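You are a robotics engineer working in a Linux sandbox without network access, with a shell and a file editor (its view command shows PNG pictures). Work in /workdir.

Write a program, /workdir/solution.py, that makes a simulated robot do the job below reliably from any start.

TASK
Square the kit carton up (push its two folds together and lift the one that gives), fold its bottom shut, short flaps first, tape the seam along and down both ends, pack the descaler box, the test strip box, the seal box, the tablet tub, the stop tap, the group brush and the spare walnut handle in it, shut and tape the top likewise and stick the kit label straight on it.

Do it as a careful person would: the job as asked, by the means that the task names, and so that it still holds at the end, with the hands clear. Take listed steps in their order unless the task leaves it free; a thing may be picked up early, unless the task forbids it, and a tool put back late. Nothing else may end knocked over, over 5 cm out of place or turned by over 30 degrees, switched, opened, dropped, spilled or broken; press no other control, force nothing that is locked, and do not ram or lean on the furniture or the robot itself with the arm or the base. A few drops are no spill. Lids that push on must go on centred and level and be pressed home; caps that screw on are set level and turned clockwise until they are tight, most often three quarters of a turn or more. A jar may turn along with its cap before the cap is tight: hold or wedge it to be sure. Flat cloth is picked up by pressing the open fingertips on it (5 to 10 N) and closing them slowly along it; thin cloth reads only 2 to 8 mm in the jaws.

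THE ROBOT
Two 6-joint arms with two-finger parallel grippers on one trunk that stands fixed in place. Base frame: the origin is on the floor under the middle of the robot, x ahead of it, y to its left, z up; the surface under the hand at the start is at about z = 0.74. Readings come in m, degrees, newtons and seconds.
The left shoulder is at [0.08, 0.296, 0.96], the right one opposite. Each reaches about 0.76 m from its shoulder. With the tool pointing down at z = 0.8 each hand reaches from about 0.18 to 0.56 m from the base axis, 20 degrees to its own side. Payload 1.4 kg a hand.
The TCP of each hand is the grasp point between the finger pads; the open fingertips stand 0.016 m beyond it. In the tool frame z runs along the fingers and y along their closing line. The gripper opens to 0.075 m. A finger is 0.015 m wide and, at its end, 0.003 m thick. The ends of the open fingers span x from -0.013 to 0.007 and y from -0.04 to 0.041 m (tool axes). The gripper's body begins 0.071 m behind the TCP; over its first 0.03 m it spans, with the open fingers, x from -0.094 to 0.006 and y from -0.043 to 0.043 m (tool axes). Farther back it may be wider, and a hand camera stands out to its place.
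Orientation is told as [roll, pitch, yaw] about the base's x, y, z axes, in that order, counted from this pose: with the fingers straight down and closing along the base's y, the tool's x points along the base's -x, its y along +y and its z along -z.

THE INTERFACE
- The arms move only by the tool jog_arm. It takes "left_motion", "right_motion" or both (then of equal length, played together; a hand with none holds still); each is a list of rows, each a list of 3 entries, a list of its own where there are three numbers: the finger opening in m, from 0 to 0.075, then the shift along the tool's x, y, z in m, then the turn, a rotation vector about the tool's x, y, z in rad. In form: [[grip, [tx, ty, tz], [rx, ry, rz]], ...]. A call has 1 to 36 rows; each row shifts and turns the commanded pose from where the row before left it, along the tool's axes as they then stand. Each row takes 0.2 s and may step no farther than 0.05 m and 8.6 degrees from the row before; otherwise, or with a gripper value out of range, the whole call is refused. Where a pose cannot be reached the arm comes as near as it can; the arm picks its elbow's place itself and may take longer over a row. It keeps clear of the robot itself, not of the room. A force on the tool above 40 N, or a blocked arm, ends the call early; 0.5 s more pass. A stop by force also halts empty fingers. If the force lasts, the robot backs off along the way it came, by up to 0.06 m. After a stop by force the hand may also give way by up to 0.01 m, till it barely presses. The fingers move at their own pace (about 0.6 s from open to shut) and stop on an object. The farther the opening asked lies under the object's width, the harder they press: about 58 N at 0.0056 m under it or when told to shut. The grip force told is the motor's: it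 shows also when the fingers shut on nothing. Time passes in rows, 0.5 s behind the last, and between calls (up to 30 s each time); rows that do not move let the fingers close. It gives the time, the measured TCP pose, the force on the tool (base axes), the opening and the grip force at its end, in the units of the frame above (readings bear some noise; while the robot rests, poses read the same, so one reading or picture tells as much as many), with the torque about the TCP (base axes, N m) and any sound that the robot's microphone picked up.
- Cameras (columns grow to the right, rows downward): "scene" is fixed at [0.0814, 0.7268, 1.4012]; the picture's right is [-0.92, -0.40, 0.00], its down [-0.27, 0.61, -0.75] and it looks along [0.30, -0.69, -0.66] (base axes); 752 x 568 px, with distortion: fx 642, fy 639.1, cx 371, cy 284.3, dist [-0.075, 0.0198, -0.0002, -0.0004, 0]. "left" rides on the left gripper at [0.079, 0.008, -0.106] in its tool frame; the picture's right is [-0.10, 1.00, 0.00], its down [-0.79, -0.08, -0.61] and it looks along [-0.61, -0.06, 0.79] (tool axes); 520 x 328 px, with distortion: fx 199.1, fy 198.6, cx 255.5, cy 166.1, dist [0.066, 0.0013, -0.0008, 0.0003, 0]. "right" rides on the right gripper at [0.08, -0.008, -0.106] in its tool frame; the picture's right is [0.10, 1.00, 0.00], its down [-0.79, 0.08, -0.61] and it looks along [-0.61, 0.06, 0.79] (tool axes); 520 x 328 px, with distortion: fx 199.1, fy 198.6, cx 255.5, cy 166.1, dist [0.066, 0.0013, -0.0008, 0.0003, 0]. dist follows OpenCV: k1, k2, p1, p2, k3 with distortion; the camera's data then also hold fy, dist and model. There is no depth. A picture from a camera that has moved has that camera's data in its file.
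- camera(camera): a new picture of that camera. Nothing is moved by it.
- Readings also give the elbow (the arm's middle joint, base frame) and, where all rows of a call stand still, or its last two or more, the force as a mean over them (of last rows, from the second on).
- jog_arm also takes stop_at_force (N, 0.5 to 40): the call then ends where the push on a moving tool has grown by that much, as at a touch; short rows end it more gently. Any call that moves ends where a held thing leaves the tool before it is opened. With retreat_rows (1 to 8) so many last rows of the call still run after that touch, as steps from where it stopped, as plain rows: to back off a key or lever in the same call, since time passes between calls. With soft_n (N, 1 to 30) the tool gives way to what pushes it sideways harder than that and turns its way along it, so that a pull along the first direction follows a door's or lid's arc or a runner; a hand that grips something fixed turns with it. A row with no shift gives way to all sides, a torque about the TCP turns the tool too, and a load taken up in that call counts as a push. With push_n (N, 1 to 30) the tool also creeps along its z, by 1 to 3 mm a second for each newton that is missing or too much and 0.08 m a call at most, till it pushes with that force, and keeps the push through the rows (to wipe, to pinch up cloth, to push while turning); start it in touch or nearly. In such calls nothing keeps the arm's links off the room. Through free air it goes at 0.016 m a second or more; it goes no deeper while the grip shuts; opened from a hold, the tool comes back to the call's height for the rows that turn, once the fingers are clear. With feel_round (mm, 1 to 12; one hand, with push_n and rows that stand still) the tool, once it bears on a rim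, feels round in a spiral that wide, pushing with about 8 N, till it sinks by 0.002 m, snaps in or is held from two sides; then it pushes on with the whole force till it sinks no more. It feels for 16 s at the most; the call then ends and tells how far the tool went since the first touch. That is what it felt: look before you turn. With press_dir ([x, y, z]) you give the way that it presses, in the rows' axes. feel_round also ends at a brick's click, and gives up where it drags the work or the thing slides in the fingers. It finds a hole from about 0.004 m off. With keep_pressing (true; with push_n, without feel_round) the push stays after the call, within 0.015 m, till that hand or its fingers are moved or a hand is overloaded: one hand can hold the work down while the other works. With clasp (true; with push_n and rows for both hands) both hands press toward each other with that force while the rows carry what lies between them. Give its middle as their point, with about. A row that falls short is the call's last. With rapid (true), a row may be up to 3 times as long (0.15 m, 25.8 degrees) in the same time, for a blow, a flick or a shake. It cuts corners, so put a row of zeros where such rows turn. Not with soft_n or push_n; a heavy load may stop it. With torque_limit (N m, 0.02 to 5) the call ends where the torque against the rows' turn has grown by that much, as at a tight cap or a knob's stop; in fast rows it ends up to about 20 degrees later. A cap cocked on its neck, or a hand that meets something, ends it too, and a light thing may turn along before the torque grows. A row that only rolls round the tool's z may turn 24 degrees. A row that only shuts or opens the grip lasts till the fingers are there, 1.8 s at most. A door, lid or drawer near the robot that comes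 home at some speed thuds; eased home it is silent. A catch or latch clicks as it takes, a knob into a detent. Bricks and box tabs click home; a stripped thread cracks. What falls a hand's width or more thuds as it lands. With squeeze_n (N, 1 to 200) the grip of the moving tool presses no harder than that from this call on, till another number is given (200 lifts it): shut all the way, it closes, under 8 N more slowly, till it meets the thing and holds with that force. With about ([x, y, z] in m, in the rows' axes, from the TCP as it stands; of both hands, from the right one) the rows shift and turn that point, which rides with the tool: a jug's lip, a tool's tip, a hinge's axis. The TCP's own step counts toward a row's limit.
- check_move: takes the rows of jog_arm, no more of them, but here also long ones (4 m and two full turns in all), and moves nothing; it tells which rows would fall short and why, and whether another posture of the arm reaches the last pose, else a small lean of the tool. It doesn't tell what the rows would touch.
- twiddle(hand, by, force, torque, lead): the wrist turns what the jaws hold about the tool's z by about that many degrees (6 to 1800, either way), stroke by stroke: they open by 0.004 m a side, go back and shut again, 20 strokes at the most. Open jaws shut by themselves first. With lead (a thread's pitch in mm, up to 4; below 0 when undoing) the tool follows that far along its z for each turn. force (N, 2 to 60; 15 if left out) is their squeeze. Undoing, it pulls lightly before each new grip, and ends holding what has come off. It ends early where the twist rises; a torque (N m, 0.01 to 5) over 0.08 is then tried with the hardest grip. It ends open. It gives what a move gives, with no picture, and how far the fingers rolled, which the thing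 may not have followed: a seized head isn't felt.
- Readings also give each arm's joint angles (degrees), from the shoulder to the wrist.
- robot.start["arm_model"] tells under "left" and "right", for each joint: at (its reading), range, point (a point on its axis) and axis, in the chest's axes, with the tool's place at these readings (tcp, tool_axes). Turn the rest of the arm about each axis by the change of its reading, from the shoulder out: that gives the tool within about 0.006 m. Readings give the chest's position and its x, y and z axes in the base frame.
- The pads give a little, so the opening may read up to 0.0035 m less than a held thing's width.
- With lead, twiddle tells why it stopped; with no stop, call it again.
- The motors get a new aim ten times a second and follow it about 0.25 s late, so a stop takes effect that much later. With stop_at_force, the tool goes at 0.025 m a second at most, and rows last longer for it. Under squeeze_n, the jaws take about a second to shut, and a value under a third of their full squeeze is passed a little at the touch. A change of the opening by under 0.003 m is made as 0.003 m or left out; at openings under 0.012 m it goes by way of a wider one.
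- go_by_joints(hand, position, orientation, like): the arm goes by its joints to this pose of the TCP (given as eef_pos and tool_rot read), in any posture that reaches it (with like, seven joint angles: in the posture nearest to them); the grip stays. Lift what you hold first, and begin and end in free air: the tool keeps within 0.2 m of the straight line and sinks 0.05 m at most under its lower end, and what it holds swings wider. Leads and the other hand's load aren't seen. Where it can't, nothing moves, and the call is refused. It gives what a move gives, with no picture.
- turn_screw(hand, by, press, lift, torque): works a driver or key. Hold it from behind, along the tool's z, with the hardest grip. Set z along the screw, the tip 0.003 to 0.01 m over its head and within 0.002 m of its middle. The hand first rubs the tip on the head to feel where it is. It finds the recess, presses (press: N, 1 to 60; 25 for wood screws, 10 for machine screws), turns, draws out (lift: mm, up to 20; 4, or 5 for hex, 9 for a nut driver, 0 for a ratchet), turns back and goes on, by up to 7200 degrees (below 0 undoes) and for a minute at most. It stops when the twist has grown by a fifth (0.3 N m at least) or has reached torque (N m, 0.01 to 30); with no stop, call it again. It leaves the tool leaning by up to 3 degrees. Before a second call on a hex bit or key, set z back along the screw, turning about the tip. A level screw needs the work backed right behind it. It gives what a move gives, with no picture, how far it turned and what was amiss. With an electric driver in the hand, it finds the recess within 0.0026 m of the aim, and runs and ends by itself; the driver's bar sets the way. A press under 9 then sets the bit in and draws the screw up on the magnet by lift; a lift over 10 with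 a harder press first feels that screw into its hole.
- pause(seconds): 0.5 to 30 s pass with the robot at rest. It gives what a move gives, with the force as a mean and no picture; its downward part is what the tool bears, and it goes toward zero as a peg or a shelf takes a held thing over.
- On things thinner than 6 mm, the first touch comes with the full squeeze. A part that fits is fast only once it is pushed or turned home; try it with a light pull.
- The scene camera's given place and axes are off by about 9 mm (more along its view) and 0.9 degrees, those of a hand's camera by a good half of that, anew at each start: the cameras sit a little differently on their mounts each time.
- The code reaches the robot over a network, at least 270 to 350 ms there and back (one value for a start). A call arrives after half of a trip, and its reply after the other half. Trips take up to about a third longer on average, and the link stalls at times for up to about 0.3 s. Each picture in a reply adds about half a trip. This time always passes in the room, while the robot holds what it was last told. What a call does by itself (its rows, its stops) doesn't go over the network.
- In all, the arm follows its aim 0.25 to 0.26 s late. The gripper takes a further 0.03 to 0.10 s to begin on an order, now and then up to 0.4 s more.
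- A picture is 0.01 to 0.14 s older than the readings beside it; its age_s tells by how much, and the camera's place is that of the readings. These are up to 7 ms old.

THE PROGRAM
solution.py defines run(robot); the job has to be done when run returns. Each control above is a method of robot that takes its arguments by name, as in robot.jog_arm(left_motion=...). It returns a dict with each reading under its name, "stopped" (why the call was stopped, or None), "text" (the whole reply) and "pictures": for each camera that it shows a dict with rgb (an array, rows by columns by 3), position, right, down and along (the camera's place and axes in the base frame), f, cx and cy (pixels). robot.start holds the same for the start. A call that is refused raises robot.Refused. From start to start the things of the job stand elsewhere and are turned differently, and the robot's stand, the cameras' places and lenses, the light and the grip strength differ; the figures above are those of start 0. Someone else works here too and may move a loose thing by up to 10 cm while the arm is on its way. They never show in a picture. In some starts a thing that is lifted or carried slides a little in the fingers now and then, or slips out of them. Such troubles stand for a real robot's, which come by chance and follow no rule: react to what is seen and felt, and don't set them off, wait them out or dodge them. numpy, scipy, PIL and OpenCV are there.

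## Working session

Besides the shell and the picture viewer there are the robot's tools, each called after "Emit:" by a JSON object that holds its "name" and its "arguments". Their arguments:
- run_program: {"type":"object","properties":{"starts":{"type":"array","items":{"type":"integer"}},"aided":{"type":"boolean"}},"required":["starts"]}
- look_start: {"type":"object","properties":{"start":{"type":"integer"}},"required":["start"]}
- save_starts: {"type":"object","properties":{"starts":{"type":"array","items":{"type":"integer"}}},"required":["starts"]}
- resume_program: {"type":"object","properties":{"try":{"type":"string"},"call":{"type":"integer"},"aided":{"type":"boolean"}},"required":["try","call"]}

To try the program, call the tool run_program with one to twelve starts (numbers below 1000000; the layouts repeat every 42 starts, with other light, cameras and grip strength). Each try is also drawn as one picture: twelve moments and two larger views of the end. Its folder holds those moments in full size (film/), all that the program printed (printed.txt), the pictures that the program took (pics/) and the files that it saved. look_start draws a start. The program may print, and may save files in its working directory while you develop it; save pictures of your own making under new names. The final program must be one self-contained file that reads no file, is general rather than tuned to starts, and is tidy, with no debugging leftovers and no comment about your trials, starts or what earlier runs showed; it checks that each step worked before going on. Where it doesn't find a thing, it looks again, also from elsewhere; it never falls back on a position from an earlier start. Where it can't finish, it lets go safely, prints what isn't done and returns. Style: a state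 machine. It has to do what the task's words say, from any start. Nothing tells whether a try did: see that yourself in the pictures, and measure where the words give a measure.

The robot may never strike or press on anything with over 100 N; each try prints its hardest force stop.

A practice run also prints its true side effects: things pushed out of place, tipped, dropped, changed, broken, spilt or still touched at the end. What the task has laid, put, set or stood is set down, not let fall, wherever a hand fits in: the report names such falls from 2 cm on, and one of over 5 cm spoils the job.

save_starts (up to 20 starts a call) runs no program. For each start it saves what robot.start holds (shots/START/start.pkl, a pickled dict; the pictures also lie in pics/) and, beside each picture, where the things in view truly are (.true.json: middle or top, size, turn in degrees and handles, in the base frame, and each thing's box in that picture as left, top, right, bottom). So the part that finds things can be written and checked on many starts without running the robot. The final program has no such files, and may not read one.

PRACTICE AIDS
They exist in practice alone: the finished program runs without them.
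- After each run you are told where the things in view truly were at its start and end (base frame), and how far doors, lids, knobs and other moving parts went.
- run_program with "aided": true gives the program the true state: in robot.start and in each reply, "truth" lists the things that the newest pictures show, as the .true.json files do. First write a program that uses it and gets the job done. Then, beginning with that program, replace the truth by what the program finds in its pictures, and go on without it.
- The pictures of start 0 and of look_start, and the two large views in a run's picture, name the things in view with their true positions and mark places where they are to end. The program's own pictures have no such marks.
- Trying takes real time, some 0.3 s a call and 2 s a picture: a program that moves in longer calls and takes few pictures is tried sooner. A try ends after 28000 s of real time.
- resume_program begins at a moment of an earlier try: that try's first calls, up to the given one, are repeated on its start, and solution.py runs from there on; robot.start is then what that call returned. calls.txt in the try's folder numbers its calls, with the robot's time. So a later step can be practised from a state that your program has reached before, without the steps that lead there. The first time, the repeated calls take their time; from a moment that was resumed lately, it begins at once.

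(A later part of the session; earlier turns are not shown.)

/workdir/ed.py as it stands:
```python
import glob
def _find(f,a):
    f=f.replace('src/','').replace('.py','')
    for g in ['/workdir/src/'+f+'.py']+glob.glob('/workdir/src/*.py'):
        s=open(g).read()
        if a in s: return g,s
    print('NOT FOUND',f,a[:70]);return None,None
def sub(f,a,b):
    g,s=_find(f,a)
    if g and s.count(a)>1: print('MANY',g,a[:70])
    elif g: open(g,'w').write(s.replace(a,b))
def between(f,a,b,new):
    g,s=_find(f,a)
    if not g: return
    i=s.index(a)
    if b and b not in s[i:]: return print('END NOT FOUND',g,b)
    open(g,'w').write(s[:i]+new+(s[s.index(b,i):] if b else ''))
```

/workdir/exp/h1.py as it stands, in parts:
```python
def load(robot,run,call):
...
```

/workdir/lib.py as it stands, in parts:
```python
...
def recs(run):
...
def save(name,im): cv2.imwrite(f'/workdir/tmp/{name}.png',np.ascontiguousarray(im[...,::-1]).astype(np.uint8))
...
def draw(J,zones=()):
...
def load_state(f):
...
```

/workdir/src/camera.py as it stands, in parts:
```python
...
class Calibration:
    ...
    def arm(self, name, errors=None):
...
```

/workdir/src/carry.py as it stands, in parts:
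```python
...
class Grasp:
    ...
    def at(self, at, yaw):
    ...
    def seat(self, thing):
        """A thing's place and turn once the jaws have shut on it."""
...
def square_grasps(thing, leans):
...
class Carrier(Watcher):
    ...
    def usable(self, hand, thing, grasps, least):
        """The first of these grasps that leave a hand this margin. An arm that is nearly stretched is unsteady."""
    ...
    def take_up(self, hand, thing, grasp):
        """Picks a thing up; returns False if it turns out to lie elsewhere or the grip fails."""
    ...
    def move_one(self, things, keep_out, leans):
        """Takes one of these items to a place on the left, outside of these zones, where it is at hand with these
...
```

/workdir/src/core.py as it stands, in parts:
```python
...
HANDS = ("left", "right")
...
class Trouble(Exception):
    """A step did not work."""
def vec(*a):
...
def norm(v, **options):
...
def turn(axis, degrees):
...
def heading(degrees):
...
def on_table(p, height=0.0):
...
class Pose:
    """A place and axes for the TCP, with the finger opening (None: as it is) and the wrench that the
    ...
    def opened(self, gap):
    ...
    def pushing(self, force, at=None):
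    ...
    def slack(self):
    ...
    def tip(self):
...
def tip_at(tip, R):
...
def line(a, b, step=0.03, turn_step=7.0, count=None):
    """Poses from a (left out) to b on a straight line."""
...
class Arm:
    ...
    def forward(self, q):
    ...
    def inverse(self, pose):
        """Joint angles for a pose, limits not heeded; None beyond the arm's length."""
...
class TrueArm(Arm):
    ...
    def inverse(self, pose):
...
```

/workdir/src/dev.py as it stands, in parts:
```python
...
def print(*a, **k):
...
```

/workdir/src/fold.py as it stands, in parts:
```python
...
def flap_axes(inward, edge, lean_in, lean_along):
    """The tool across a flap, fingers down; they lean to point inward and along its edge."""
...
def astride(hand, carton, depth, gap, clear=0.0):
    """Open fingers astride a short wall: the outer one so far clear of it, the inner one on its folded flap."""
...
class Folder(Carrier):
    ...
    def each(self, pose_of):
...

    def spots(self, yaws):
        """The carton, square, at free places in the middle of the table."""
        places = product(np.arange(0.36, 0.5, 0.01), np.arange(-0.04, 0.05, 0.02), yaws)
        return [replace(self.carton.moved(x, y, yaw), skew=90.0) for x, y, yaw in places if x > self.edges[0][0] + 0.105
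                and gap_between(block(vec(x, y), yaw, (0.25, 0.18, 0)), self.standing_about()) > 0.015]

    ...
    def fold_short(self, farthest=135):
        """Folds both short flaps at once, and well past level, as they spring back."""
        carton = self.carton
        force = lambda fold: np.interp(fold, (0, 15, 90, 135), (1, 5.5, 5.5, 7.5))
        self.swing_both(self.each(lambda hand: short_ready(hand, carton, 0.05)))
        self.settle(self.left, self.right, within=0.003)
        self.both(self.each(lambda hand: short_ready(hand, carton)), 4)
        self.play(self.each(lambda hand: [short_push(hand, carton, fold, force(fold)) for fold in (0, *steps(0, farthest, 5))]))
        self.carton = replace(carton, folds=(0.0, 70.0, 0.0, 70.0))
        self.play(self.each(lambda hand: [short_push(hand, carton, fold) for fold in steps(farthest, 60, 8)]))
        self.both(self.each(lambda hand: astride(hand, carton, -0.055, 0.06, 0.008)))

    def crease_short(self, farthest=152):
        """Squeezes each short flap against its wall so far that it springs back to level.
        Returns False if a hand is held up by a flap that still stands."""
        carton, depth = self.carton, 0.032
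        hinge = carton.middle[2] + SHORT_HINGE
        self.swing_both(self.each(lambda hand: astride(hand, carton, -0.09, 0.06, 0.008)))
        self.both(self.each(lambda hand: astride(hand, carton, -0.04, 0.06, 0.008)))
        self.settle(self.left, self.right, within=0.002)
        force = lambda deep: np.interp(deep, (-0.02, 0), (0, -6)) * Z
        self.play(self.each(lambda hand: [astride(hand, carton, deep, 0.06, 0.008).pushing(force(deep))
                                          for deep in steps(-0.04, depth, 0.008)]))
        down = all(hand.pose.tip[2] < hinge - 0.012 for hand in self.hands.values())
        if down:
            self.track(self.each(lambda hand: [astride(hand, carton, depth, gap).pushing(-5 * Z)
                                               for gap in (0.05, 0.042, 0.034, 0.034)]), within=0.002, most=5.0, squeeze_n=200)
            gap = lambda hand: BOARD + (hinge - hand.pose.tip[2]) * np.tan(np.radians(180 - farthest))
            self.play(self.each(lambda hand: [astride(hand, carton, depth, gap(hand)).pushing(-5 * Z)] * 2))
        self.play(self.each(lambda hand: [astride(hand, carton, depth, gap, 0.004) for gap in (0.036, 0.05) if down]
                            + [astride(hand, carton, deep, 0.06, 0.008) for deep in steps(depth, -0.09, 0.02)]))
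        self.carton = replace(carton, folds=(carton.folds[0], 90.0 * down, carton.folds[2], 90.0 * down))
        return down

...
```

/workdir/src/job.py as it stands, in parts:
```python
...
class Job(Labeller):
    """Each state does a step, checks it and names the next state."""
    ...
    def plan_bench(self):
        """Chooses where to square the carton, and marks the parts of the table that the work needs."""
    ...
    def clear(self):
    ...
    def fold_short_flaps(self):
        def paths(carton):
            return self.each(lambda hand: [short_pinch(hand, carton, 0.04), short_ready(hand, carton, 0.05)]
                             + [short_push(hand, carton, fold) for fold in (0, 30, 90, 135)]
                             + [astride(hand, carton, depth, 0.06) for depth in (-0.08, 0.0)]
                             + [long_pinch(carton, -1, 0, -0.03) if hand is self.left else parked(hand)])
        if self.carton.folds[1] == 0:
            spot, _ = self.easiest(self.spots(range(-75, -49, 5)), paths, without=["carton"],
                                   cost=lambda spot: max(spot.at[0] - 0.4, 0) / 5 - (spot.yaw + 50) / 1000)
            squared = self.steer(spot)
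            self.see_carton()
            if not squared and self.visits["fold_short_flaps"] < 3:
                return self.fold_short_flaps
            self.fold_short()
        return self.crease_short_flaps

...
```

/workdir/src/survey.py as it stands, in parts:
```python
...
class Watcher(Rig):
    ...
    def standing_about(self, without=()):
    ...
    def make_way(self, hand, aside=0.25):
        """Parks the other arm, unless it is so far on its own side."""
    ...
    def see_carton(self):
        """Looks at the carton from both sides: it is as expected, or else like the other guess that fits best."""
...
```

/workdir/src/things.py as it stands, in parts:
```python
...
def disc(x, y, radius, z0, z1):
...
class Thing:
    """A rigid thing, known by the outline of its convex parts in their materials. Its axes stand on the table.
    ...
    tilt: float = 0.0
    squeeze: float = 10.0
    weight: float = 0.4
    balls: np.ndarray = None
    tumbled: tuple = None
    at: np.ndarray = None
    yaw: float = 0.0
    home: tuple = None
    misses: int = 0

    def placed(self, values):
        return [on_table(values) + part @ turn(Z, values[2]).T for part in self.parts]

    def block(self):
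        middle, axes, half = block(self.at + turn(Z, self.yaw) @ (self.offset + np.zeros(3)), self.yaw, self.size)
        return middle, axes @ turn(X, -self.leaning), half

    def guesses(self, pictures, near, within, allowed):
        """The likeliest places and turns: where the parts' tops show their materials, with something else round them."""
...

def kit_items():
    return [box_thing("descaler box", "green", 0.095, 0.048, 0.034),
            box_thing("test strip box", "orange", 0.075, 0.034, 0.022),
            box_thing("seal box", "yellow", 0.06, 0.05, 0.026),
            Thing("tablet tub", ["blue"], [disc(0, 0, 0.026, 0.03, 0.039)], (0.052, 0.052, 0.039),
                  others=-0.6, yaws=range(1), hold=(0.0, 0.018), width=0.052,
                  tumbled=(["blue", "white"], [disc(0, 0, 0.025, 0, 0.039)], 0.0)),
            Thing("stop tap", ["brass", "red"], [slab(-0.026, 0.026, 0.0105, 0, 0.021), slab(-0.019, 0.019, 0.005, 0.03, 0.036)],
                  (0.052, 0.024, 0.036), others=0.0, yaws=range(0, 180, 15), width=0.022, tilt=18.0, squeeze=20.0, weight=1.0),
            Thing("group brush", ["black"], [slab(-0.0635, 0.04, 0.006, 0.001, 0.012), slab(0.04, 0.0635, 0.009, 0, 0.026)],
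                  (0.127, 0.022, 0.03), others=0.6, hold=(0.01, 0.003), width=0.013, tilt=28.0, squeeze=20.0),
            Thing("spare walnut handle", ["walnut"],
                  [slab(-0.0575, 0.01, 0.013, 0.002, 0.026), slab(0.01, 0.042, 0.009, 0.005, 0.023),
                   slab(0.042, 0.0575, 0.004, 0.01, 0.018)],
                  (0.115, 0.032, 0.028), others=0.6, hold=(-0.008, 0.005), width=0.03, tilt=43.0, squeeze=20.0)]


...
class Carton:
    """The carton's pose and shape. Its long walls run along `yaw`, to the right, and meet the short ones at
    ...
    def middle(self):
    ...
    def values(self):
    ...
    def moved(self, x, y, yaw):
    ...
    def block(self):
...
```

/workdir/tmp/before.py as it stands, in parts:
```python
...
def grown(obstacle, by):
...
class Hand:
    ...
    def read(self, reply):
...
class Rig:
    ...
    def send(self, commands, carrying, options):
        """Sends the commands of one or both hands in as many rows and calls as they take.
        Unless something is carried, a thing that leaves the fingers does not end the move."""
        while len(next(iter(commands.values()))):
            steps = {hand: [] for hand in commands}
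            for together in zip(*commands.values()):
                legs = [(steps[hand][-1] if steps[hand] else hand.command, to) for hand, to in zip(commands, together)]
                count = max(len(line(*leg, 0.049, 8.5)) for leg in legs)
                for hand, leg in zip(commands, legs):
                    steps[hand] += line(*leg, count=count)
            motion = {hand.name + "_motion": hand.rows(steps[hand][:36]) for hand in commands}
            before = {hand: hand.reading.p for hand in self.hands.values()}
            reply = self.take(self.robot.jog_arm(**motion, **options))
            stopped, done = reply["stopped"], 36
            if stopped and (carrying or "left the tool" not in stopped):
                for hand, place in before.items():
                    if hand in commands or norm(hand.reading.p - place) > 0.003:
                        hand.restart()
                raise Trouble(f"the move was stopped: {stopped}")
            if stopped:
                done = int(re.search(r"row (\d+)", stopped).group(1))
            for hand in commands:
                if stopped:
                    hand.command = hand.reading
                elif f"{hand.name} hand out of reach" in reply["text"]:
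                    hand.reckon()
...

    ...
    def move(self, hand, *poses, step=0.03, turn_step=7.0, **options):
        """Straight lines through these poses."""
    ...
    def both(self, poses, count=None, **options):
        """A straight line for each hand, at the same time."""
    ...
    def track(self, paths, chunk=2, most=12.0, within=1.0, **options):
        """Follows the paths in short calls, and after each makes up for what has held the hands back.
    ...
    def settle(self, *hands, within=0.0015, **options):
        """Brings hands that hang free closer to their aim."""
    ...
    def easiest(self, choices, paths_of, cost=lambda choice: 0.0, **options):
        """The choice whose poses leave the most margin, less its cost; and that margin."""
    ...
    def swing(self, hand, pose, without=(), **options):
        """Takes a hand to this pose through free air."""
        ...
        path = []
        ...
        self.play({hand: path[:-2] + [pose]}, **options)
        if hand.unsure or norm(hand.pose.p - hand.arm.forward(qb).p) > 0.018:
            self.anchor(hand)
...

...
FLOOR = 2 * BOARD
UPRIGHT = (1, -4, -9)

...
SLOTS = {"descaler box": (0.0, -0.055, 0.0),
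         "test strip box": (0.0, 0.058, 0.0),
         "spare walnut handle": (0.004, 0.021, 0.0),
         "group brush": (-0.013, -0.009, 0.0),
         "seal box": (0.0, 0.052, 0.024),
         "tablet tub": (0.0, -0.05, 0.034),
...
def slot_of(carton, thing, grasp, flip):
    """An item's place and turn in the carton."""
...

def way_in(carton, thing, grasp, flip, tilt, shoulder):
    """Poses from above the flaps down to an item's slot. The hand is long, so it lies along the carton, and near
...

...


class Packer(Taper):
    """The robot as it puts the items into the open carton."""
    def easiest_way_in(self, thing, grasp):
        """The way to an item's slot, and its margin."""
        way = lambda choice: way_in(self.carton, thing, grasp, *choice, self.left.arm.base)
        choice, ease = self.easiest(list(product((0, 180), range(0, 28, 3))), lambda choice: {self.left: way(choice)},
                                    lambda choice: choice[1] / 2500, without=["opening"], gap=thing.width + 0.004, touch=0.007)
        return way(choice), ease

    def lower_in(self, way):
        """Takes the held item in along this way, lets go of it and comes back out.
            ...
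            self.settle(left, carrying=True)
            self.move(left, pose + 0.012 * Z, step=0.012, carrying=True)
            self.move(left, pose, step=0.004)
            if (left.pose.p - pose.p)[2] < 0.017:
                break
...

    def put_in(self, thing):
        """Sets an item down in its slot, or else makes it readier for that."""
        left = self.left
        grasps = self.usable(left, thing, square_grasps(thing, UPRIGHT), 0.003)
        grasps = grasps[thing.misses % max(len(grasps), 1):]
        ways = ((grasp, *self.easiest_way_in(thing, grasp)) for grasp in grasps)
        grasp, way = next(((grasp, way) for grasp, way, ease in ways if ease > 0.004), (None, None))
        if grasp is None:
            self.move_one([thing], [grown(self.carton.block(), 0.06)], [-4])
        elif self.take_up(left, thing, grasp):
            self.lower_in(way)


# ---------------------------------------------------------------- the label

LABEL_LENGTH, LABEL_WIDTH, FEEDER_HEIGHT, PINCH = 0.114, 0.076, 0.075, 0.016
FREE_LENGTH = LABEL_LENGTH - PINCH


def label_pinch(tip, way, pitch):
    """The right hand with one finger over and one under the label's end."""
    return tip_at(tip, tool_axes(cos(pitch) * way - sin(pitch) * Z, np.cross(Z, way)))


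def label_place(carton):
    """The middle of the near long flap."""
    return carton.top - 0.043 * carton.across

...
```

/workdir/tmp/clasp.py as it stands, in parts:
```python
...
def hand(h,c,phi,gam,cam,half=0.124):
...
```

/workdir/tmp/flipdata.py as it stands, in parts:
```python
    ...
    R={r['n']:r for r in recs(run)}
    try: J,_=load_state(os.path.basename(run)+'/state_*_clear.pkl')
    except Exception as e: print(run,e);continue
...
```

```bash
cd /workdir && python3 tmp/tt.py 093_start24 868 893 'tablet tub' left | cut -c1-120; grep -E "^8[6-9][0-9] " runs/093_start24/log.txt | cut -c1-120; cat > tmp/rel.py <<'E'
exec(open('/workdir/lib.py').read())
import re
for run in sorted(sum((glob.glob(f'/workdir/runs/{r}_start*') for r in sys.argv[1:]),[])):
    if not os.path.exists(run+'/log.txt'): continue
    L=open(run+'/log.txt').read()
    m=re.search(r'(\d+) inside stop tap',L)
    if not m: continue
    n=int(m.group(1));R=recs(run);o=run[-11:]
    ns=[n+7]+[int(x) for x in re.findall(r'(\d+) \d+s steer',L) if int(x)>n][:1]
    for k,n in enumerate(ns):
        T={}
        for r in R:
            if r['n']<=n+6*k: T.update({t['name']:dict(t,n=r['n']) for t in r.get('truth',[])})
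        c=T['kit carton'];u=heading(c['yaw']);u=u*np.sign(-u[1]);c0=vec(*c['centre'])
        o+=' | '+' '.join('%s %3.0f%s'%(nm[-3:],(vec(*T[nm]['centre'])-c0)@u*1000,' ' if T[nm]['n']>=c['n']-2 else '?') for nm in('tablet tub','stop tap','spare walnut handle'))
    print(o,re.findall(r'fold_short .*lt=(\d+).*rt=(\d+)',L)[:1])
E
python3 tmp/rel.py 088 089 093
```

```text
868 [412   9 983] off[1 2 2] g58 ([547, 395, 760], -76.0, 0)  
869 [542 399 845] off[-3  4 -4] g74 ([547, 395, 760], -76.0, 0)  
870 [541 399 844] off[-4  4 -5] g74 ([547, 395, 760], -76.0, 0)  
872 [545 405 821] off[2 4 2] g74 ([547, 395, 760], -76.0, 0)  
873 [541 403 812] off[-3  1 -7] g74 ([547, 395, 760], -76.0, 0)  
874 [544 402 817] off[ 0  0 -2] g74 ([547, 395, 760], -76.0, 0)  
875 [544 404 818] off[ 1  2 -1] g74 ([547, 395, 760], -76.0, 0)  
876 [546 406 803] off[3 4 6] g74 ([547, 395, 760], -76.0, 0)  
877 [544 404 795] off[ 0  2 -2] g74 ([547, 395, 760], -76.0, 0)  
878 [544 403 794] off[ 0  2 -2] g74 ([547, 395, 760], -76.0, 0)  
879 [544 403 795] off[ 0  1 -2] g74 ([547, 395, 760], -76.0, 0)  
880 [543 402 777] off[0 1 3] g74 ([547, 395, 760], -76.0, 0)  
881 [543 402 773] off[-1  0 -1] g50 ([546, 395, 760], -75.0, 0)  
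882 [543 402 786] off[0 0 0] g50 ([546, 395, 772], -75.0, 0)  
883 [542 401 819] off[-1 -1  0] g50 ([545, 395, 805], -75.0, 0)  
884 [371  11 985] off[0 2 0] g50 ([372, 19, 966], 104.0, 8)  
885 [354   8 860] off[ 0  3 -1] g50 ([350, 16, 843], 103.0, 14)  
886 [354   8 861] off[ 0  3 -1] g50 ([350, 16, 843], 103.0, 14)  
887 [354   6 862] off[0 1 0] g50 ([351, 15, 844], 103.0, 14)  
888 [355   5 835] off[1 0 1] g50 ([352, 14, 817], 103.0, 13)  
889 [355   6 822] off[1 0 1] g50 ([352, 14, 805], 103.0, 13)  
890 [355   6 823] off[1 1 1] g59 ([350, 14, 801], 106.0, 0)  
891 [355   6 863] off[2 1 1] g59 ([350, 14, 801], 106.0, 0)  
892 [371   9 987] off[1 0 3] g59 ([350, 14, 801], 106.0, 0)  
893 [546 233 834] off[ 4  3 -1] g46 ([350, 14, 801], 106.0, 0)  
865 1520s let go | l [0.437 0.005 0.81 ] off[2 0 6] 0d g49  y-90 t90 th=89 bb=90 fb=90 lb=90 rb=90 
868 inside seal box ('1 56 44', 1, 9) 
868 take tablet tub l at[0.55 0.4 ] el52 w52 lean1 tilt0
871 conf tablet tub True q0.92 v1.0 -3,6,0
881 1545s shut | l [0.543 0.402 0.773] off[-1  0 -1] 0d g50  y-90 t90 th=89 fb=90 lb=90 rb=90 
883 took True l z[ 0.  0. -1.] tw0 gap50
892 inside tablet tub ('-9 -44 61', 16, 0) 
892 take stop tap l at[0.55 0.23] el45 w22 lean-4 tilt0
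895 conf stop tap True q0.77 v1.0 -3,2,-1
/088_start1 | tub   3  tap  -0  dle   4  | tub   4  tap   0  dle   4  [('78', '75')]
088_start10 | tub   3  tap  -0  dle   8? | tub   4  tap   0  dle   9  [('77', '73')]
088_start11 | tub   3  tap  -6  dle  -6  | tub   3  tap  -5  dle  -5  [('78', '77')]
088_start14 | tub  -0  tap   1  dle  13  | tub   1  tap   1  dle  14  []
088_start15 | tub  -6  tap  -9  dle -22  | tub  -5  tap  -8  dle -21  [('72', '75')]
088_start17 | tub  -1  tap  -7  dle  -5  | tub  -1  tap  -7  dle  -5  [('76', '76')]
/088_start2 | tub  -0  tap   2  dle  11  | tub  -1  tap   1  dle  10  [('76', '76')]
/088_start3 | tub  -3  tap   2  dle   7  | tub  -1  tap   2  dle   6  [('75', '76')]
088_start46 | tub  -2  tap  -3  dle  -9  | tub  -2  tap  -2  dle  -8  [('78', '74')]
088_start48 | tub   1  tap  -4  dle   2  | tub   2  tap  -3  dle   3  [('78', '75')]
/088_start5 | tub  -2  tap  -6  dle   4  | tub  -4  tap  -5  dle   3  [('75', '75')]
/088_start8 | tub  -0  tap   4  dle   4  | tub   0  tap   5  dle   4  [('76', '76')]
089_start14 | tub   2  tap   1  dle  14  | tub   1  tap   1  dle  13  [('78', '78')]
089_start42 | tub  -4  tap  -2  dle  -1  | tub  -4  tap  -2  dle  -1  [('76', '74')]
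089_start49 | tub   1  tap   4  dle  -1  | tub  -0  tap -21? dle  -1  [('76', '72')]
089_start51 | tub   3  tap  -4  dle  -5  | tub   2  tap  -4  dle  -5  [('79', '76')]
089_start54 | tub   6  tap   0  dle  -2  | tub   5  tap  -0  dle  -8? [('75', '75')]
089_start56 | tub  -0  tap   1  dle -13  | tub -30? tap   2  dle   1? [('76', '75')]
089_start58 | tub  -0  tap  -1  dle -12  | tub  -1  tap  -2  dle -13  [('76', '76')]
089_start60 | tub  -1  tap  -3  dle   2  | tub  -1  tap  -2  dle   2  [('77', '74')]
089_start88 | tub  -7  tap  -5  dle  -8  | tub  -7  tap  -6  dle  -8  [('78', '76')]
089_start90 | tub   4  tap   5  dle   9  | tub   5  tap   5  dle  10  [('75', '76')]
093_start20 | tub   2  tap   2  dle   4  | tub   3  tap   4  dle  -3? [('77', '76')]
093_start23 | tub  -8  tap  -1  dle  -3  | tub  -8  tap  -1  dle  -4  [('76', '75')]
093_start24 | tub -13? tap  -1  dle  -3  | tub -14  tap  -1  dle  -3  [('57', '74')]
093_start25 | tub -23  tap   5  dle   6  | tub -21  tap   5  dle   6  [('57', '75')]
093_start26 | tub   8  tap   3  dle  10  | tub   8  tap   3  dle   2? [('76', '76')]
093_start27 | tub   2  tap   3  dle  -4  | tub  -1  tap   3  dle  -6  [('75', '76')]
093_start28 | tub  -1  tap  -1  dle   7  | tub  -1  tap  -1  dle   4? [('75', '75')]
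093_start29 | tub   4  tap  -1  dle   2  | tub   4  tap   0  dle  -3? [('77', '77')]
093_start30 | tub  -6  tap  -2  dle  -5  | tub  -5  tap  -2  dle  -4  [('77', '75')]
093_start31 | tub  -1  tap  -2  dle -19  | tub  -0  tap  -2  dle -19  [('78', '74')]
```

```bash
cd /workdir && cat tmp/p21.py; python3 tmp/p21.py; cat tmp/r3.py
```

```text
exec(open('/workdir/lib.py').read())
def table(f):
    J,T=load_state(f);out=[]
    for t in sorted(J.items,key=lambda t:list(SLOTS).index(t.name)):
        e=[]
        for g in square_grasps(t,UPRIGHT):
            try: e.append(J.easiest_way_in(t,g)[1])
            except Trouble: e.append(-1)
        out.append(f"{max(e)*1000:.0f}")
    print(f[:14],J.carton.at[:2],J.edges[0][0].round(2),' '.join(out),J.left.arm.offset.round(1))
    return J
if __name__=='__main__':
  for r in sorted(glob.glob('/workdir/runs/093_start*')+glob.glob('/workdir/runs/089_start*')):
    fs=sorted(glob.glob(r+'/state_*_pack.pkl'),key=lambda f:int(f.split('_')[-2]))
    if fs: table(fs[0][len('/workdir/runs/'):])
089_start14/st [ 0.372 -0.004] 0.23 6 9 14 13 16 10 20 [-0.1 -0.2  0.2  2.5 -1.3  2.9]
089_start42/st [0.372 0.002] 0.18 6 9 14 13 16 10 20 [ 0.4  0.2 -0.   2.2  1.6  2.7]
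089_start49/st [ 0.371 -0.002] 0.18 6 9 14 13 16 10 20 [ 0.3 -0.   0.1  1.5  2.   2.7]
089_start51/st [0.372 0.003] 0.23 6 9 14 13 16 10 20 [ 0.1 -0.1  0.1  1.9  1.3 -1.7]
089_start54/st [ 0.376 -0.001] 0.18 6 9 14 13 10 10 13 [-0.2 -0.2 -0.2  0.5 -1.2  1.9]
089_start56/st [ 0.377 -0.004] 0.23 6 9 14 13 16 10 20 [-0.1 -0.2  0.3  2.5 -1.4  3.6]
089_start58/st [0.362 0.002] 0.15 6 9 14 13 15 10 19 [-0.2 -0.1  0.3 -1.  -0.9  4.9]
089_start60/st [ 0.372 -0.001] 0.23 6 9 14 13 16 10 20 [ 0.3 -0.1  0.1  0.2  1.8 -1.9]
089_start61/st [0.371 0.   ] 0.23 6 9 14 13 16 10 20 [ 0.3 -0.1  0.1  2.7  1.2 -2.4]
089_start88/st [ 0.389 -0.001] 0.28 6 9 14 13 16 10 20 [ 0.  -0.2  0.   3.3  0.9  2.1]
089_start90/st [ 0.392 -0.002] 0.28 6 9 14 13 10 6 11 [ 0.1  0.3 -0.  -2.7  1.7 -1.3]
093_start20/st [ 0.373 -0.002] 0.18 6 9 14 13 16 10 20 [-0.1 -0.3  0.1  2.2 -0.6 -2.5]
093_start21/st [0.404 0.   ] 0.28 2 2 6 11 2 2 2 [ 0.3 -0.  -0.4 -4.7  1.5  2.2]
093_start23/st [0.393 0.001] 0.27 6 9 14 13 16 10 20 [-0.   0.   0.1  4.7 -0.6  1.2]
093_start24/st [0.394 0.005] 0.28 6 9 14 13 10 10 13 [ 0.5 -0.1  0.1  0.1  2.3  2. ]
093_start25/st [ 0.375 -0.001] 0.23 6 9 14 13 16 14 20 [-0.4  0.1  0.1  7.8 -1.5  1. ]
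093_start26/st [0.372 0.   ] 0.18 6 9 14 13 13 10 17 [ 0.2 -0.1 -0.1  0.1  0.9  5.5]
093_start27/st [ 0.373 -0.002] 0.18 6 9 14 13 13 10 17 [ 0.1  0.1 -0.1 -0.2  0.1  0.4]
093_start28/st [0.374 0.001] 0.18 6 9 14 13 16 10 20 [-0.2  0.3  0.   2.  -1.8 -2. ]
093_start29/st [ 0.373 -0.001] 0.18 6 9 14 13 16 10 20 [ 0.5 -0.1  0.2  0.1  2.2 -1.6]
093_start30/st [0.364 0.006] 0.18 6 9 14 13 16 14 20 [ 0.2 -0.1  0.4  3.8 -0.9 -0.6]
093_start31/st [0.366 0.002] 0.23 6 9 14 13 16 10 20 [ 0.5 -0.   0.1  1.1  2.2  0.1]
exec(open('lib.py').read())
def tu(s,h,t,g): s.log+=f' {h.name[0]}{t.name.split()[-2 if "box" in t.name else -1][:3]}'+('*' if g.twist else '')+('/%.0f'%np.degrees(np.arcsin(abs(g.pose.R[2,1]))) if abs(g.pose.R[2,1])>.1 else '')+('X' if g.width!=t.width else '')+('e%.0f'%e if (e:=h.arm.inverse(g.at(*g.seat(t)))[2])<50 else '');h.holds=(t,g);h.taken_from=(t.at,t.yaw);t.at=None;return True
def sd(s,h,at,yaw): t=h.holds[0];t.at,t.yaw=at,yaw
Job.take_up=tu;Job.set_down=sd;Job.make_way=lambda *a:0;M=[]
for s in [int(a) for a in sys.argv[1:]] or range(20):
    J=fake2(s);J.log='';t0=time.time()
    try: J.plan_bench();J.clear()
    except Trouble as e: J.log+=' !! '+str(e)
    print(s,J.bench and J.bench.values[:3],J.log,f'{time.time()-t0:.0f}s',flush=True);im=draw(J,getattr(J,'keep_out',()));cv2.putText(im,str(s),(5,20),0,.6,(0,0,0),2);M.append(im)
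save("a",np.vstack([np.hstack((M+[M[0]*0]*3)[i:i+4]) for i in range(0,len(M),4)]))
```

```bash
cd /workdir && python3 - <<'E'
from ed import *
between('pack','def way_in(','class Packer','''def way_in(carton, thing, grasp, flip, tilt, lean, shoulder):
    """Poses from above the flaps down to an item's slot. The hand is long, so it lies along the carton, and near
    a wall it tilts toward the middle. High up it leans away from the shoulder, to spare the wrist."""
    _, aside, base = SLOTS[thing.name]
    (at, yaw), outward = slot_of(carton, thing, grasp, flip), np.sign(aside) * carton.across
    level, edge, depth = grasp.at(at, yaw), at - thing.width / 2 * outward, carton.block()[2][2] - FLOOR - base

    def turned(tilt, lean):
        R = turn(np.cross(at - shoulder, Z), lean) @ turn(np.cross(outward, Z), tilt)
        return Pose(edge + R @ (level.p - edge), R @ level.R)
    return [turned(0, lean + 9) + (depth + 0.024) * Z - 0.6 * aside * carton.across,
            turned(0.4 * tilt, lean) + (depth - 0.06) * Z - 0.4 * aside * carton.across,
            turned(tilt, 0.3 * lean) + 0.04 * Z, turned(tilt, 0)]


''')
sub('pack','''        choice, ease = self.easiest(list(product((0, 180), range(0, 28, 3))), lambda choice: {self.left: way(choice)},
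                                    lambda choice: choice[1] / 2500, without=["opening"], gap=thing.width + 0.004, touch=0.007)
''','''        choice, ease = self.easiest(list(product((0, 180), range(0, 28, 3), (0, 4, 8))), lambda choice: {self.left: way(choice)},
                                    lambda choice: (choice[1] + choice[2]) / 2500,
                                    without=["opening"], gap=thing.width + 0.004, touch=0.007)
''')
sub('pack','"spare walnut handle": (0.004,','"spare walnut handle": (0.007,')
sub('pack','''            self.move(left, pose + 0.012 * Z, step=0.012, carrying=True)
''','''            self.move(left, pose + 0.012 * Z, step=0.012, carrying=True)
            self.settle(left, within=0.004, carrying=True)
''')
E
python3 tmp/p21.py | grep -E "start(21|90|24|20)"
cat > tmp/p22.py <<'E'
exec(open('/workdir/lib.py').read())
J,T=load_state('093_start21/state_691_pack.pkl')
for x in (0.39,0.404,0.42):
  J.carton=J.carton.moved(x,0,J.carton.yaw)
  for t in sorted(J.items,key=lambda t:list(SLOTS).index(t.name)):
    o=''
    for g in square_grasps(t,(1,-4,-6,-9)):
        way,e=J.easiest_way_in(t,g);o+=f" {e*1000:.0f}"
        if len(o)>40: break
    print(x,t.name,o)
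E
python3 tmp/p22.py
```

```text
089_start90/st [ 0.392 -0.002] 0.28 6 9 11 13 16 6 20 [ 0.1  0.3 -0.  -2.7  1.7 -1.3]
093_start20/st [ 0.373 -0.002] 0.18 6 9 11 13 16 10 20 [-0.1 -0.3  0.1  2.2 -0.6 -2.5]
093_start21/st [0.404 0.   ] 0.28 3 9 10 11 16 4 20 [ 0.3 -0.  -0.4 -4.7  1.5  2.2]
093_start24/st [0.394 0.005] 0.28 6 9 11 13 16 10 20 [ 0.5 -0.1  0.1  0.1  2.3  2. ]
0.39 descaler box  1 1 5 5 5 5 2 2
0.39 test strip box  7 7 9 9 6 6 2 2
0.39 spare walnut handle  5 8 9 9 7 6 3 1
0.39 group brush  1 7 13 7 10 4 5 -1
0.39 seal box  16 16 10 10 6 6 2 2
0.39 tablet tub  0 0 0 0 0 0 0 0 0 0 0 0 5 5 5 5 5 5 5 5 5
0.39 stop tap  20 20 11 11 7 7 2 2
0.404 descaler box  -0 -0 3 3 5 5 2 2
0.404 test strip box  9 9 9 9 5 5 2 2
0.404 spare walnut handle  6 8 10 8 7 6 3 1
0.404 group brush  2 8 11 7 10 4 5 -1
0.404 seal box  16 16 10 10 7 7 2 2
0.404 tablet tub  -3 -3 -3 -3 -3 -3 -3 -3 -3 -3 -3 -3 4 4 4
0.404 stop tap  20 20 11 11 7 7 2 2
0.42 descaler box  -4 -4 1 1 1 1 2 2
0.42 test strip box  9 9 6 6 5 5 -0 -0
0.42 spare walnut handle  7 9 10 8 6 4 3 1
0.42 group brush  3 9 12 6 9 4 5 -1
0.42 seal box  13 13 10 10 7 7 2 2
0.42 tablet tub  -5 -5 -5 -5 -5 -5 -5 -5 -5 -5 -5 -5 -1 -1
0.42 stop tap  19 19 11 11 7 7 2 2
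```

```bash
cd /workdir && python3 - <<'E'
from ed import *
sub('pack','UPRIGHT = (1, -4, -9)','UPRIGHT = (1, -4, -6, -9)')
between('pack','    def put_in(','','''    def put_in(self, thing):
        """Sets an item down in its slot, or else makes it readier for that."""
        left = self.left
        grasps = [grasp for lean in UPRIGHT for grasp in self.usable(left, thing, square_grasps(thing, [lean]), 0.003)[:3]]
        ways = [(grasp, *self.easiest_way_in(thing, grasp)) for grasp in grasps[thing.misses % max(len(grasps), 1):]]
        grasp, way, ease = max(ways, key=lambda way: min(way[2], 0.004), default=(None, None, -1.0))
        if ease < (-0.006 if thing.readied else 0.004):
            thing.readied = self.move_one([thing], [grown(self.carton.block(), 0.06)], [-4])
        elif self.take_up(left, thing, grasp):
            self.lower_in(way)

    def shift_tub(self, hand):
        """Presses on the tub's lid and draws it out from under the short flap on this hand's side."""
        carton, (_, aside, base) = self.carton, SLOTS["tablet tub"]
        inward, height = hand.arm.side * carton.along, FLOOR + base + TUB_HEIGHT
        pose = tip_at(carton.at - 0.014 * inward + aside * carton.across + height * Z, flap_axes(inward, carton.across, 0, 0))
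        above = tip_at(pose.tip + 0.12 * Z, flap_axes(inward, carton.across, 0, 15)).opened(0.0)
        self.make_way(hand)
        self.swing(hand, above)
        self.move(hand, pose + 0.015 * Z, step=0.02)
        self.settle(hand)
        self.move(hand, pose.pushing(-4 * Z), step=0.005)
        self.track({hand: line(hand.aim, hand.aim + 0.014 * inward, 0.004)}, most=4.0, within=0.003)
        self.move(hand, hand.aim.slack() + 0.015 * Z, above, step=0.02)


''')
sub('things','''    misses: int = 0
''','''    misses: int = 0
    readied: bool = False
''')
E
grep -n "0.039" src/*.py; python3 - <<'E'
exec(open('/workdir/lib.py').read())
import re
for run in sorted(glob.glob('/workdir/runs/093_start*')+glob.glob('/workdir/runs/089_start*')):
    L=open(run+'/log.txt').read();R={r['n']:r for r in recs(run)};o=run[-11:]
    off=lambda n:[int(round((R[n]['state'][h][0]-R[n]['state'][h][2])[2]*1000)) for h in HANDS]
    for m in list(re.finditer(r'(\d+) \d+s fold_short ',L))[:3]: o+=' F%s'%off(int(m.group(1))-2)
    for m in list(re.finditer(r'== (\d+) \d+s crease_short_flaps\n(?:!!.*\n)*(\d+) SEE',L))[:3]:
        n=int(m.group(2));k=next(k for k in range(n+3,n+14) if R[k]['state']['left'][2][2]<R[n+3]['state']['left'][2][2]-0.06);o+=' C%s'%off(k)
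    print(o)
E
```

```text
src/things.py:234:            Thing("tablet tub", ["blue"], [disc(0, 0, 0.026, 0.03, 0.039)], (0.052, 0.052, 0.039),
src/things.py:236:                  tumbled=(["blue", "white"], [disc(0, 0, 0.025, 0, 0.039)], 0.0)),
089_start14 F[0, -6] F[-1, -6] C[-6, -2] C[-7, -4]
089_start42 F[-1, -4] F[-1, -4] C[-3, -6] C[-5, -5]
089_start49 F[-1, -5] F[-1, 4] C[-2, -4] C[-3, -5]
089_start51 F[-1, -4] F[-1, -4] C[-6, -8] C[-4, -8]
089_start54 F[-3, -4] F[-2, -3] C[-5, -7] C[-5, -6]
089_start55 F[-3, -5] C[-6, -4]
089_start56 F[-1, -6] F[-1, -7] C[-7, -3] C[-2, -8]
089_start58 F[-3, -5] F[-1, -3] C[-3, -5] C[-4, -5]
089_start60 F[-1, -5] F[-1, -4] C[-6, -8] C[-6, -5]
089_start61 F[-4, -4] C[-7, -6]
089_start88 F[-3, -4] F[-3, -3] C[-6, -8] C[-5, -8]
089_start90 F[-2, -4] F[0, -3] C[-5, -6] C[-4, -9]
093_start20 F[-2, -5] F[-2, -3] C[-5, -6] C[-5, -6]
093_start21 F[-6, -3] C[-3, -7]
093_start22
093_start23 F[-1, -2] F[-1, -2] C[-4, -3] C[-5, -7]
093_start24 F[-2, -4] F[27, -3] C[-5, -7] C[20, -7] C[-5, -8]
093_start25 F[-2, -4] F[26, -3] F[27, -4] C[-6, -4] C[30, -2] C[18, -5]
093_start26 F[-1, -4] F[-1, -3] C[-4, -6] C[-5, -5]
093_start27 F[-1, -6] F[0, -3] C[-4, -9] C[-5, -7]
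093_start28 F[-1, -3] F[0, -3] C[-6, -7] C[-3, -6]
093_start29 F[-3, -4] F[-3, -3] C[-6, -1] C[-3, -4]
093_start30 F[-2, -5] F[-3, -3] C[-6, -7] C[-4, -4]
093_start31 F[-1, -5] F[0, -4] C[-6, -8] C[-5, -4]
```

```bash
cd /workdir && python3 - <<'E'
from ed import *
sub('fold','''        """Folds both short flaps at once, and well past level, as they spring back."""''','''        """Folds both short flaps at once, and well past level, as they spring back. Returns the hands that were held up."""''')
sub('fold','''        self.carton = replace(carton, folds=(0.0, 70.0, 0.0, 70.0))
''','''        self.carton, held_up = replace(carton, folds=(0.0, 70.0, 0.0, 70.0)), self.held_up()
''')
sub('fold','''        self.both(self.each(lambda hand: astride(hand, carton, -0.055, 0.06, 0.008)))
''','''        self.both(self.each(lambda hand: astride(hand, carton, -0.055, 0.06, 0.008)))
        return held_up
''')
sub('fold','''        down = all(hand.pose.tip[2] < hinge - 0.012 for hand in self.hands.values())
''','''        down = not self.held_up()
''')
sub('fold','''    def spots(self, yaws):''','''    def held_up(self):
        return [hand for hand in self.hands.values() if hand.pose.p[2] > hand.aim.p[2] + 0.014]

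    def spots(self, yaws):''')
sub('job','''            self.fold_short()
''','''            held_up = self.fold_short()
            if self.carton.shut and len(held_up) == 1:
                self.see_carton()
                self.shift_tub(*held_up)
''')
sub('things','''def kit_items():''','''TUB_HEIGHT = 0.039


def kit_items():''')
sub('things','[disc(0, 0, 0.026, 0.03, 0.039)], (0.052, 0.052, 0.039)','[disc(0, 0, 0.026, 0.03, TUB_HEIGHT)], (0.052, 0.052, TUB_HEIGHT)')
sub('things','disc(0, 0, 0.025, 0, 0.039)','disc(0, 0, 0.025, 0, TUB_HEIGHT)')
sub('motion','''        if hand.unsure or norm(hand.pose.p - hand.arm.forward(qb).p) > 0.018:''','''        if hand.unsure or norm(hand.pose.p - hand.arm.forward(qb).p) > 0.009:''')
sub('motion','''                    hand.command = hand.reading
''','''                    hand.command, hand.unsure = hand.reading, True
''')
E
grep -h "^edges" runs/08[5-9]*/log.txt runs/09*/log.txt | sed 's/bench.*//' | grep -oE "\[0\.[0-9]+ +0\.[0-9]+ *\]" | sort | uniq -c | awk '{printf "%s ", $0}' ; echo; for r in runs/08[5-9]* runs/093*; do s=${r##*start}; e=$(grep -h "^edges" $r/log.txt 2>/dev/null| grep -oE "[0-9]\.[0-9]+ *\]\)\) " | tr -d ' ])'); [ -n "$e" ] && echo "$((s%42)):$e"; done | sort -t: -k1,1n -u | tr '\n' ' '; ls runs/093_start22/*.pkl | head -30 | xargs -n1 basename | tr '\n' ' '
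```

```text
0:0.535 1:0.585 2:0.54 3:0.44 4:0.54 5:0.535 6:0.59 7:0.54 8:0.54 9:0.49 10:0.49 11:0.6 12:0.64 13:0.585 14:0.535 15:0.535 16:0.535 17:0.435 18:0.535 19:0.59 20:0.635 21:0.59 22:0.435 23:0.64 24:0.44 25:0.535 26:0.535 27:0.485 28:0.59 29:0.64 30:0.445 31:0.585 rec.pkl see_287.pkl see_297.pkl see_307.pkl see_317.pkl see_327.pkl spot_255.pkl spot_264.pkl spot_277.pkl spot_353.pkl state_0_survey.pkl state_101_clear.pkl state_116_clear.pkl state_277_recover.pkl state_287_clear.pkl state_287_recover.pkl state_297_clear.pkl state_297_recover.pkl state_307_clear.pkl state_307_recover.pkl state_317_clear.pkl state_317_recover.pkl state_327_give_up.pkl state_330_return_gun.pkl state_353_return_gun.pkl state_353_withdraw.pkl 
```

```bash
cd /workdir && cat > tmp/r4.py <<'E'
exec(open('/workdir/lib.py').read())
Thing.readied=False
def tu(s,h,t,g): s.log+=f' {h.name[0]}{t.name.split()[-2 if "box" in t.name else -1][:3]}'+('*' if g.twist else '')+('/%.0f'%np.degrees(np.arcsin(abs(g.pose.R[2,1]))) if abs(g.pose.R[2,1])>.1 else '')+('X' if g.width!=t.width else '')+('e%.0f'%e if (e:=h.arm.inverse(g.at(*g.seat(t)))[2])<50 else '');h.holds=(t,g);h.taken_from=(t.at,t.yaw);t.at=None;return True
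def sd(s,h,at,yaw): t=h.holds[0];t.at,t.yaw=at,yaw;h.holds=None
def di(s,h,t): raise Trouble('drag '+t.name)
def li(s,way): s.log+='>';s.left.holds=None
Job.take_up=tu;Job.set_down=sd;Job.make_way=lambda *a:0;Job.drag_in=di;Job.lower_in=li;M=[]
def state(s):
    fs=[f for r in glob.glob('/workdir/runs/0[89]*_start*') if int(r.split('start')[-1])%42==s and r[-12:]>'' for f in glob.glob(r+'/state_*_clear.pkl') if int(f.split('_')[-2])<125]
    r=max(os.path.dirname(f) for f in fs);f=min((f for f in fs if f.startswith(r+'/')),key=lambda f:int(f.split('_')[-2]))
    J,T=load_state(f[len('/workdir/runs/'):])
    N=Job(type('R',(),dict(start=pickle.load(open('/workdir/shots/0/start.pkl','rb')))))
    for new,old in zip([N.gun,N.label,N.leaflet]+N.items,[J.gun,J.label,J.leaflet]+J.items): new.at,new.yaw=old.at,old.yaw
    N.carton,N.edges=J.carton.__class__(J.carton.at,J.carton.yaw,J.carton.skew),J.edges
    for h in HANDS: N.hands[h].arm=J.hands[h].arm
    return N
if __name__=='__main__':
  narrow='n' in sys.argv
  for s in [int(a) for a in sys.argv[1:] if a.isdigit()]:
    J=state(s);J.log='';t0=time.time()
    if narrow: J.edges=(J.edges[0],vec(J.edges[1][0],max(0.435,max(t.at[1] for t in J.items)+0.03)))
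    im=None
    try:
        J.plan_bench()
        while J.clear()==J.clear: pass
        im=draw(J,J.keep_out);J.log+=' | '
        J.carton=Carton(on_table((max(0.372,J.edges[0][0]+0.12),0)),-90.0,90.0,standing=True,shut=True)
        for k in range(30):
            t=next((t for n in SLOTS for t in J.standing_about() if t.name==n),None)
            if t is None: break
            J.put_in(t)
        else: J.log+=' !! LOOP'
    except Trouble as e: J.log+=' !! '+str(e)
    print(s,J.edges[0][0].round(2),J.edges[1][1].round(2),J.log,f'{time.time()-t0:.0f}s',flush=True)
    im=draw(J,getattr(J,'keep_out',())) if im is None else im;cv2.putText(im,str(s),(5,20),0,.6,(0,0,0),2);M.append(im)
  save("a",np.vstack([np.hstack((M+[M[0]*0]*3)[i:i+3]) for i in range(0,len(M),3)]))
E
python3 tmp/r4.py 3 17 22 24 30 21
```

```text
Still running in the background as job /tmp/bash_jobs.1000/47f316897799 (pid 22576).
```

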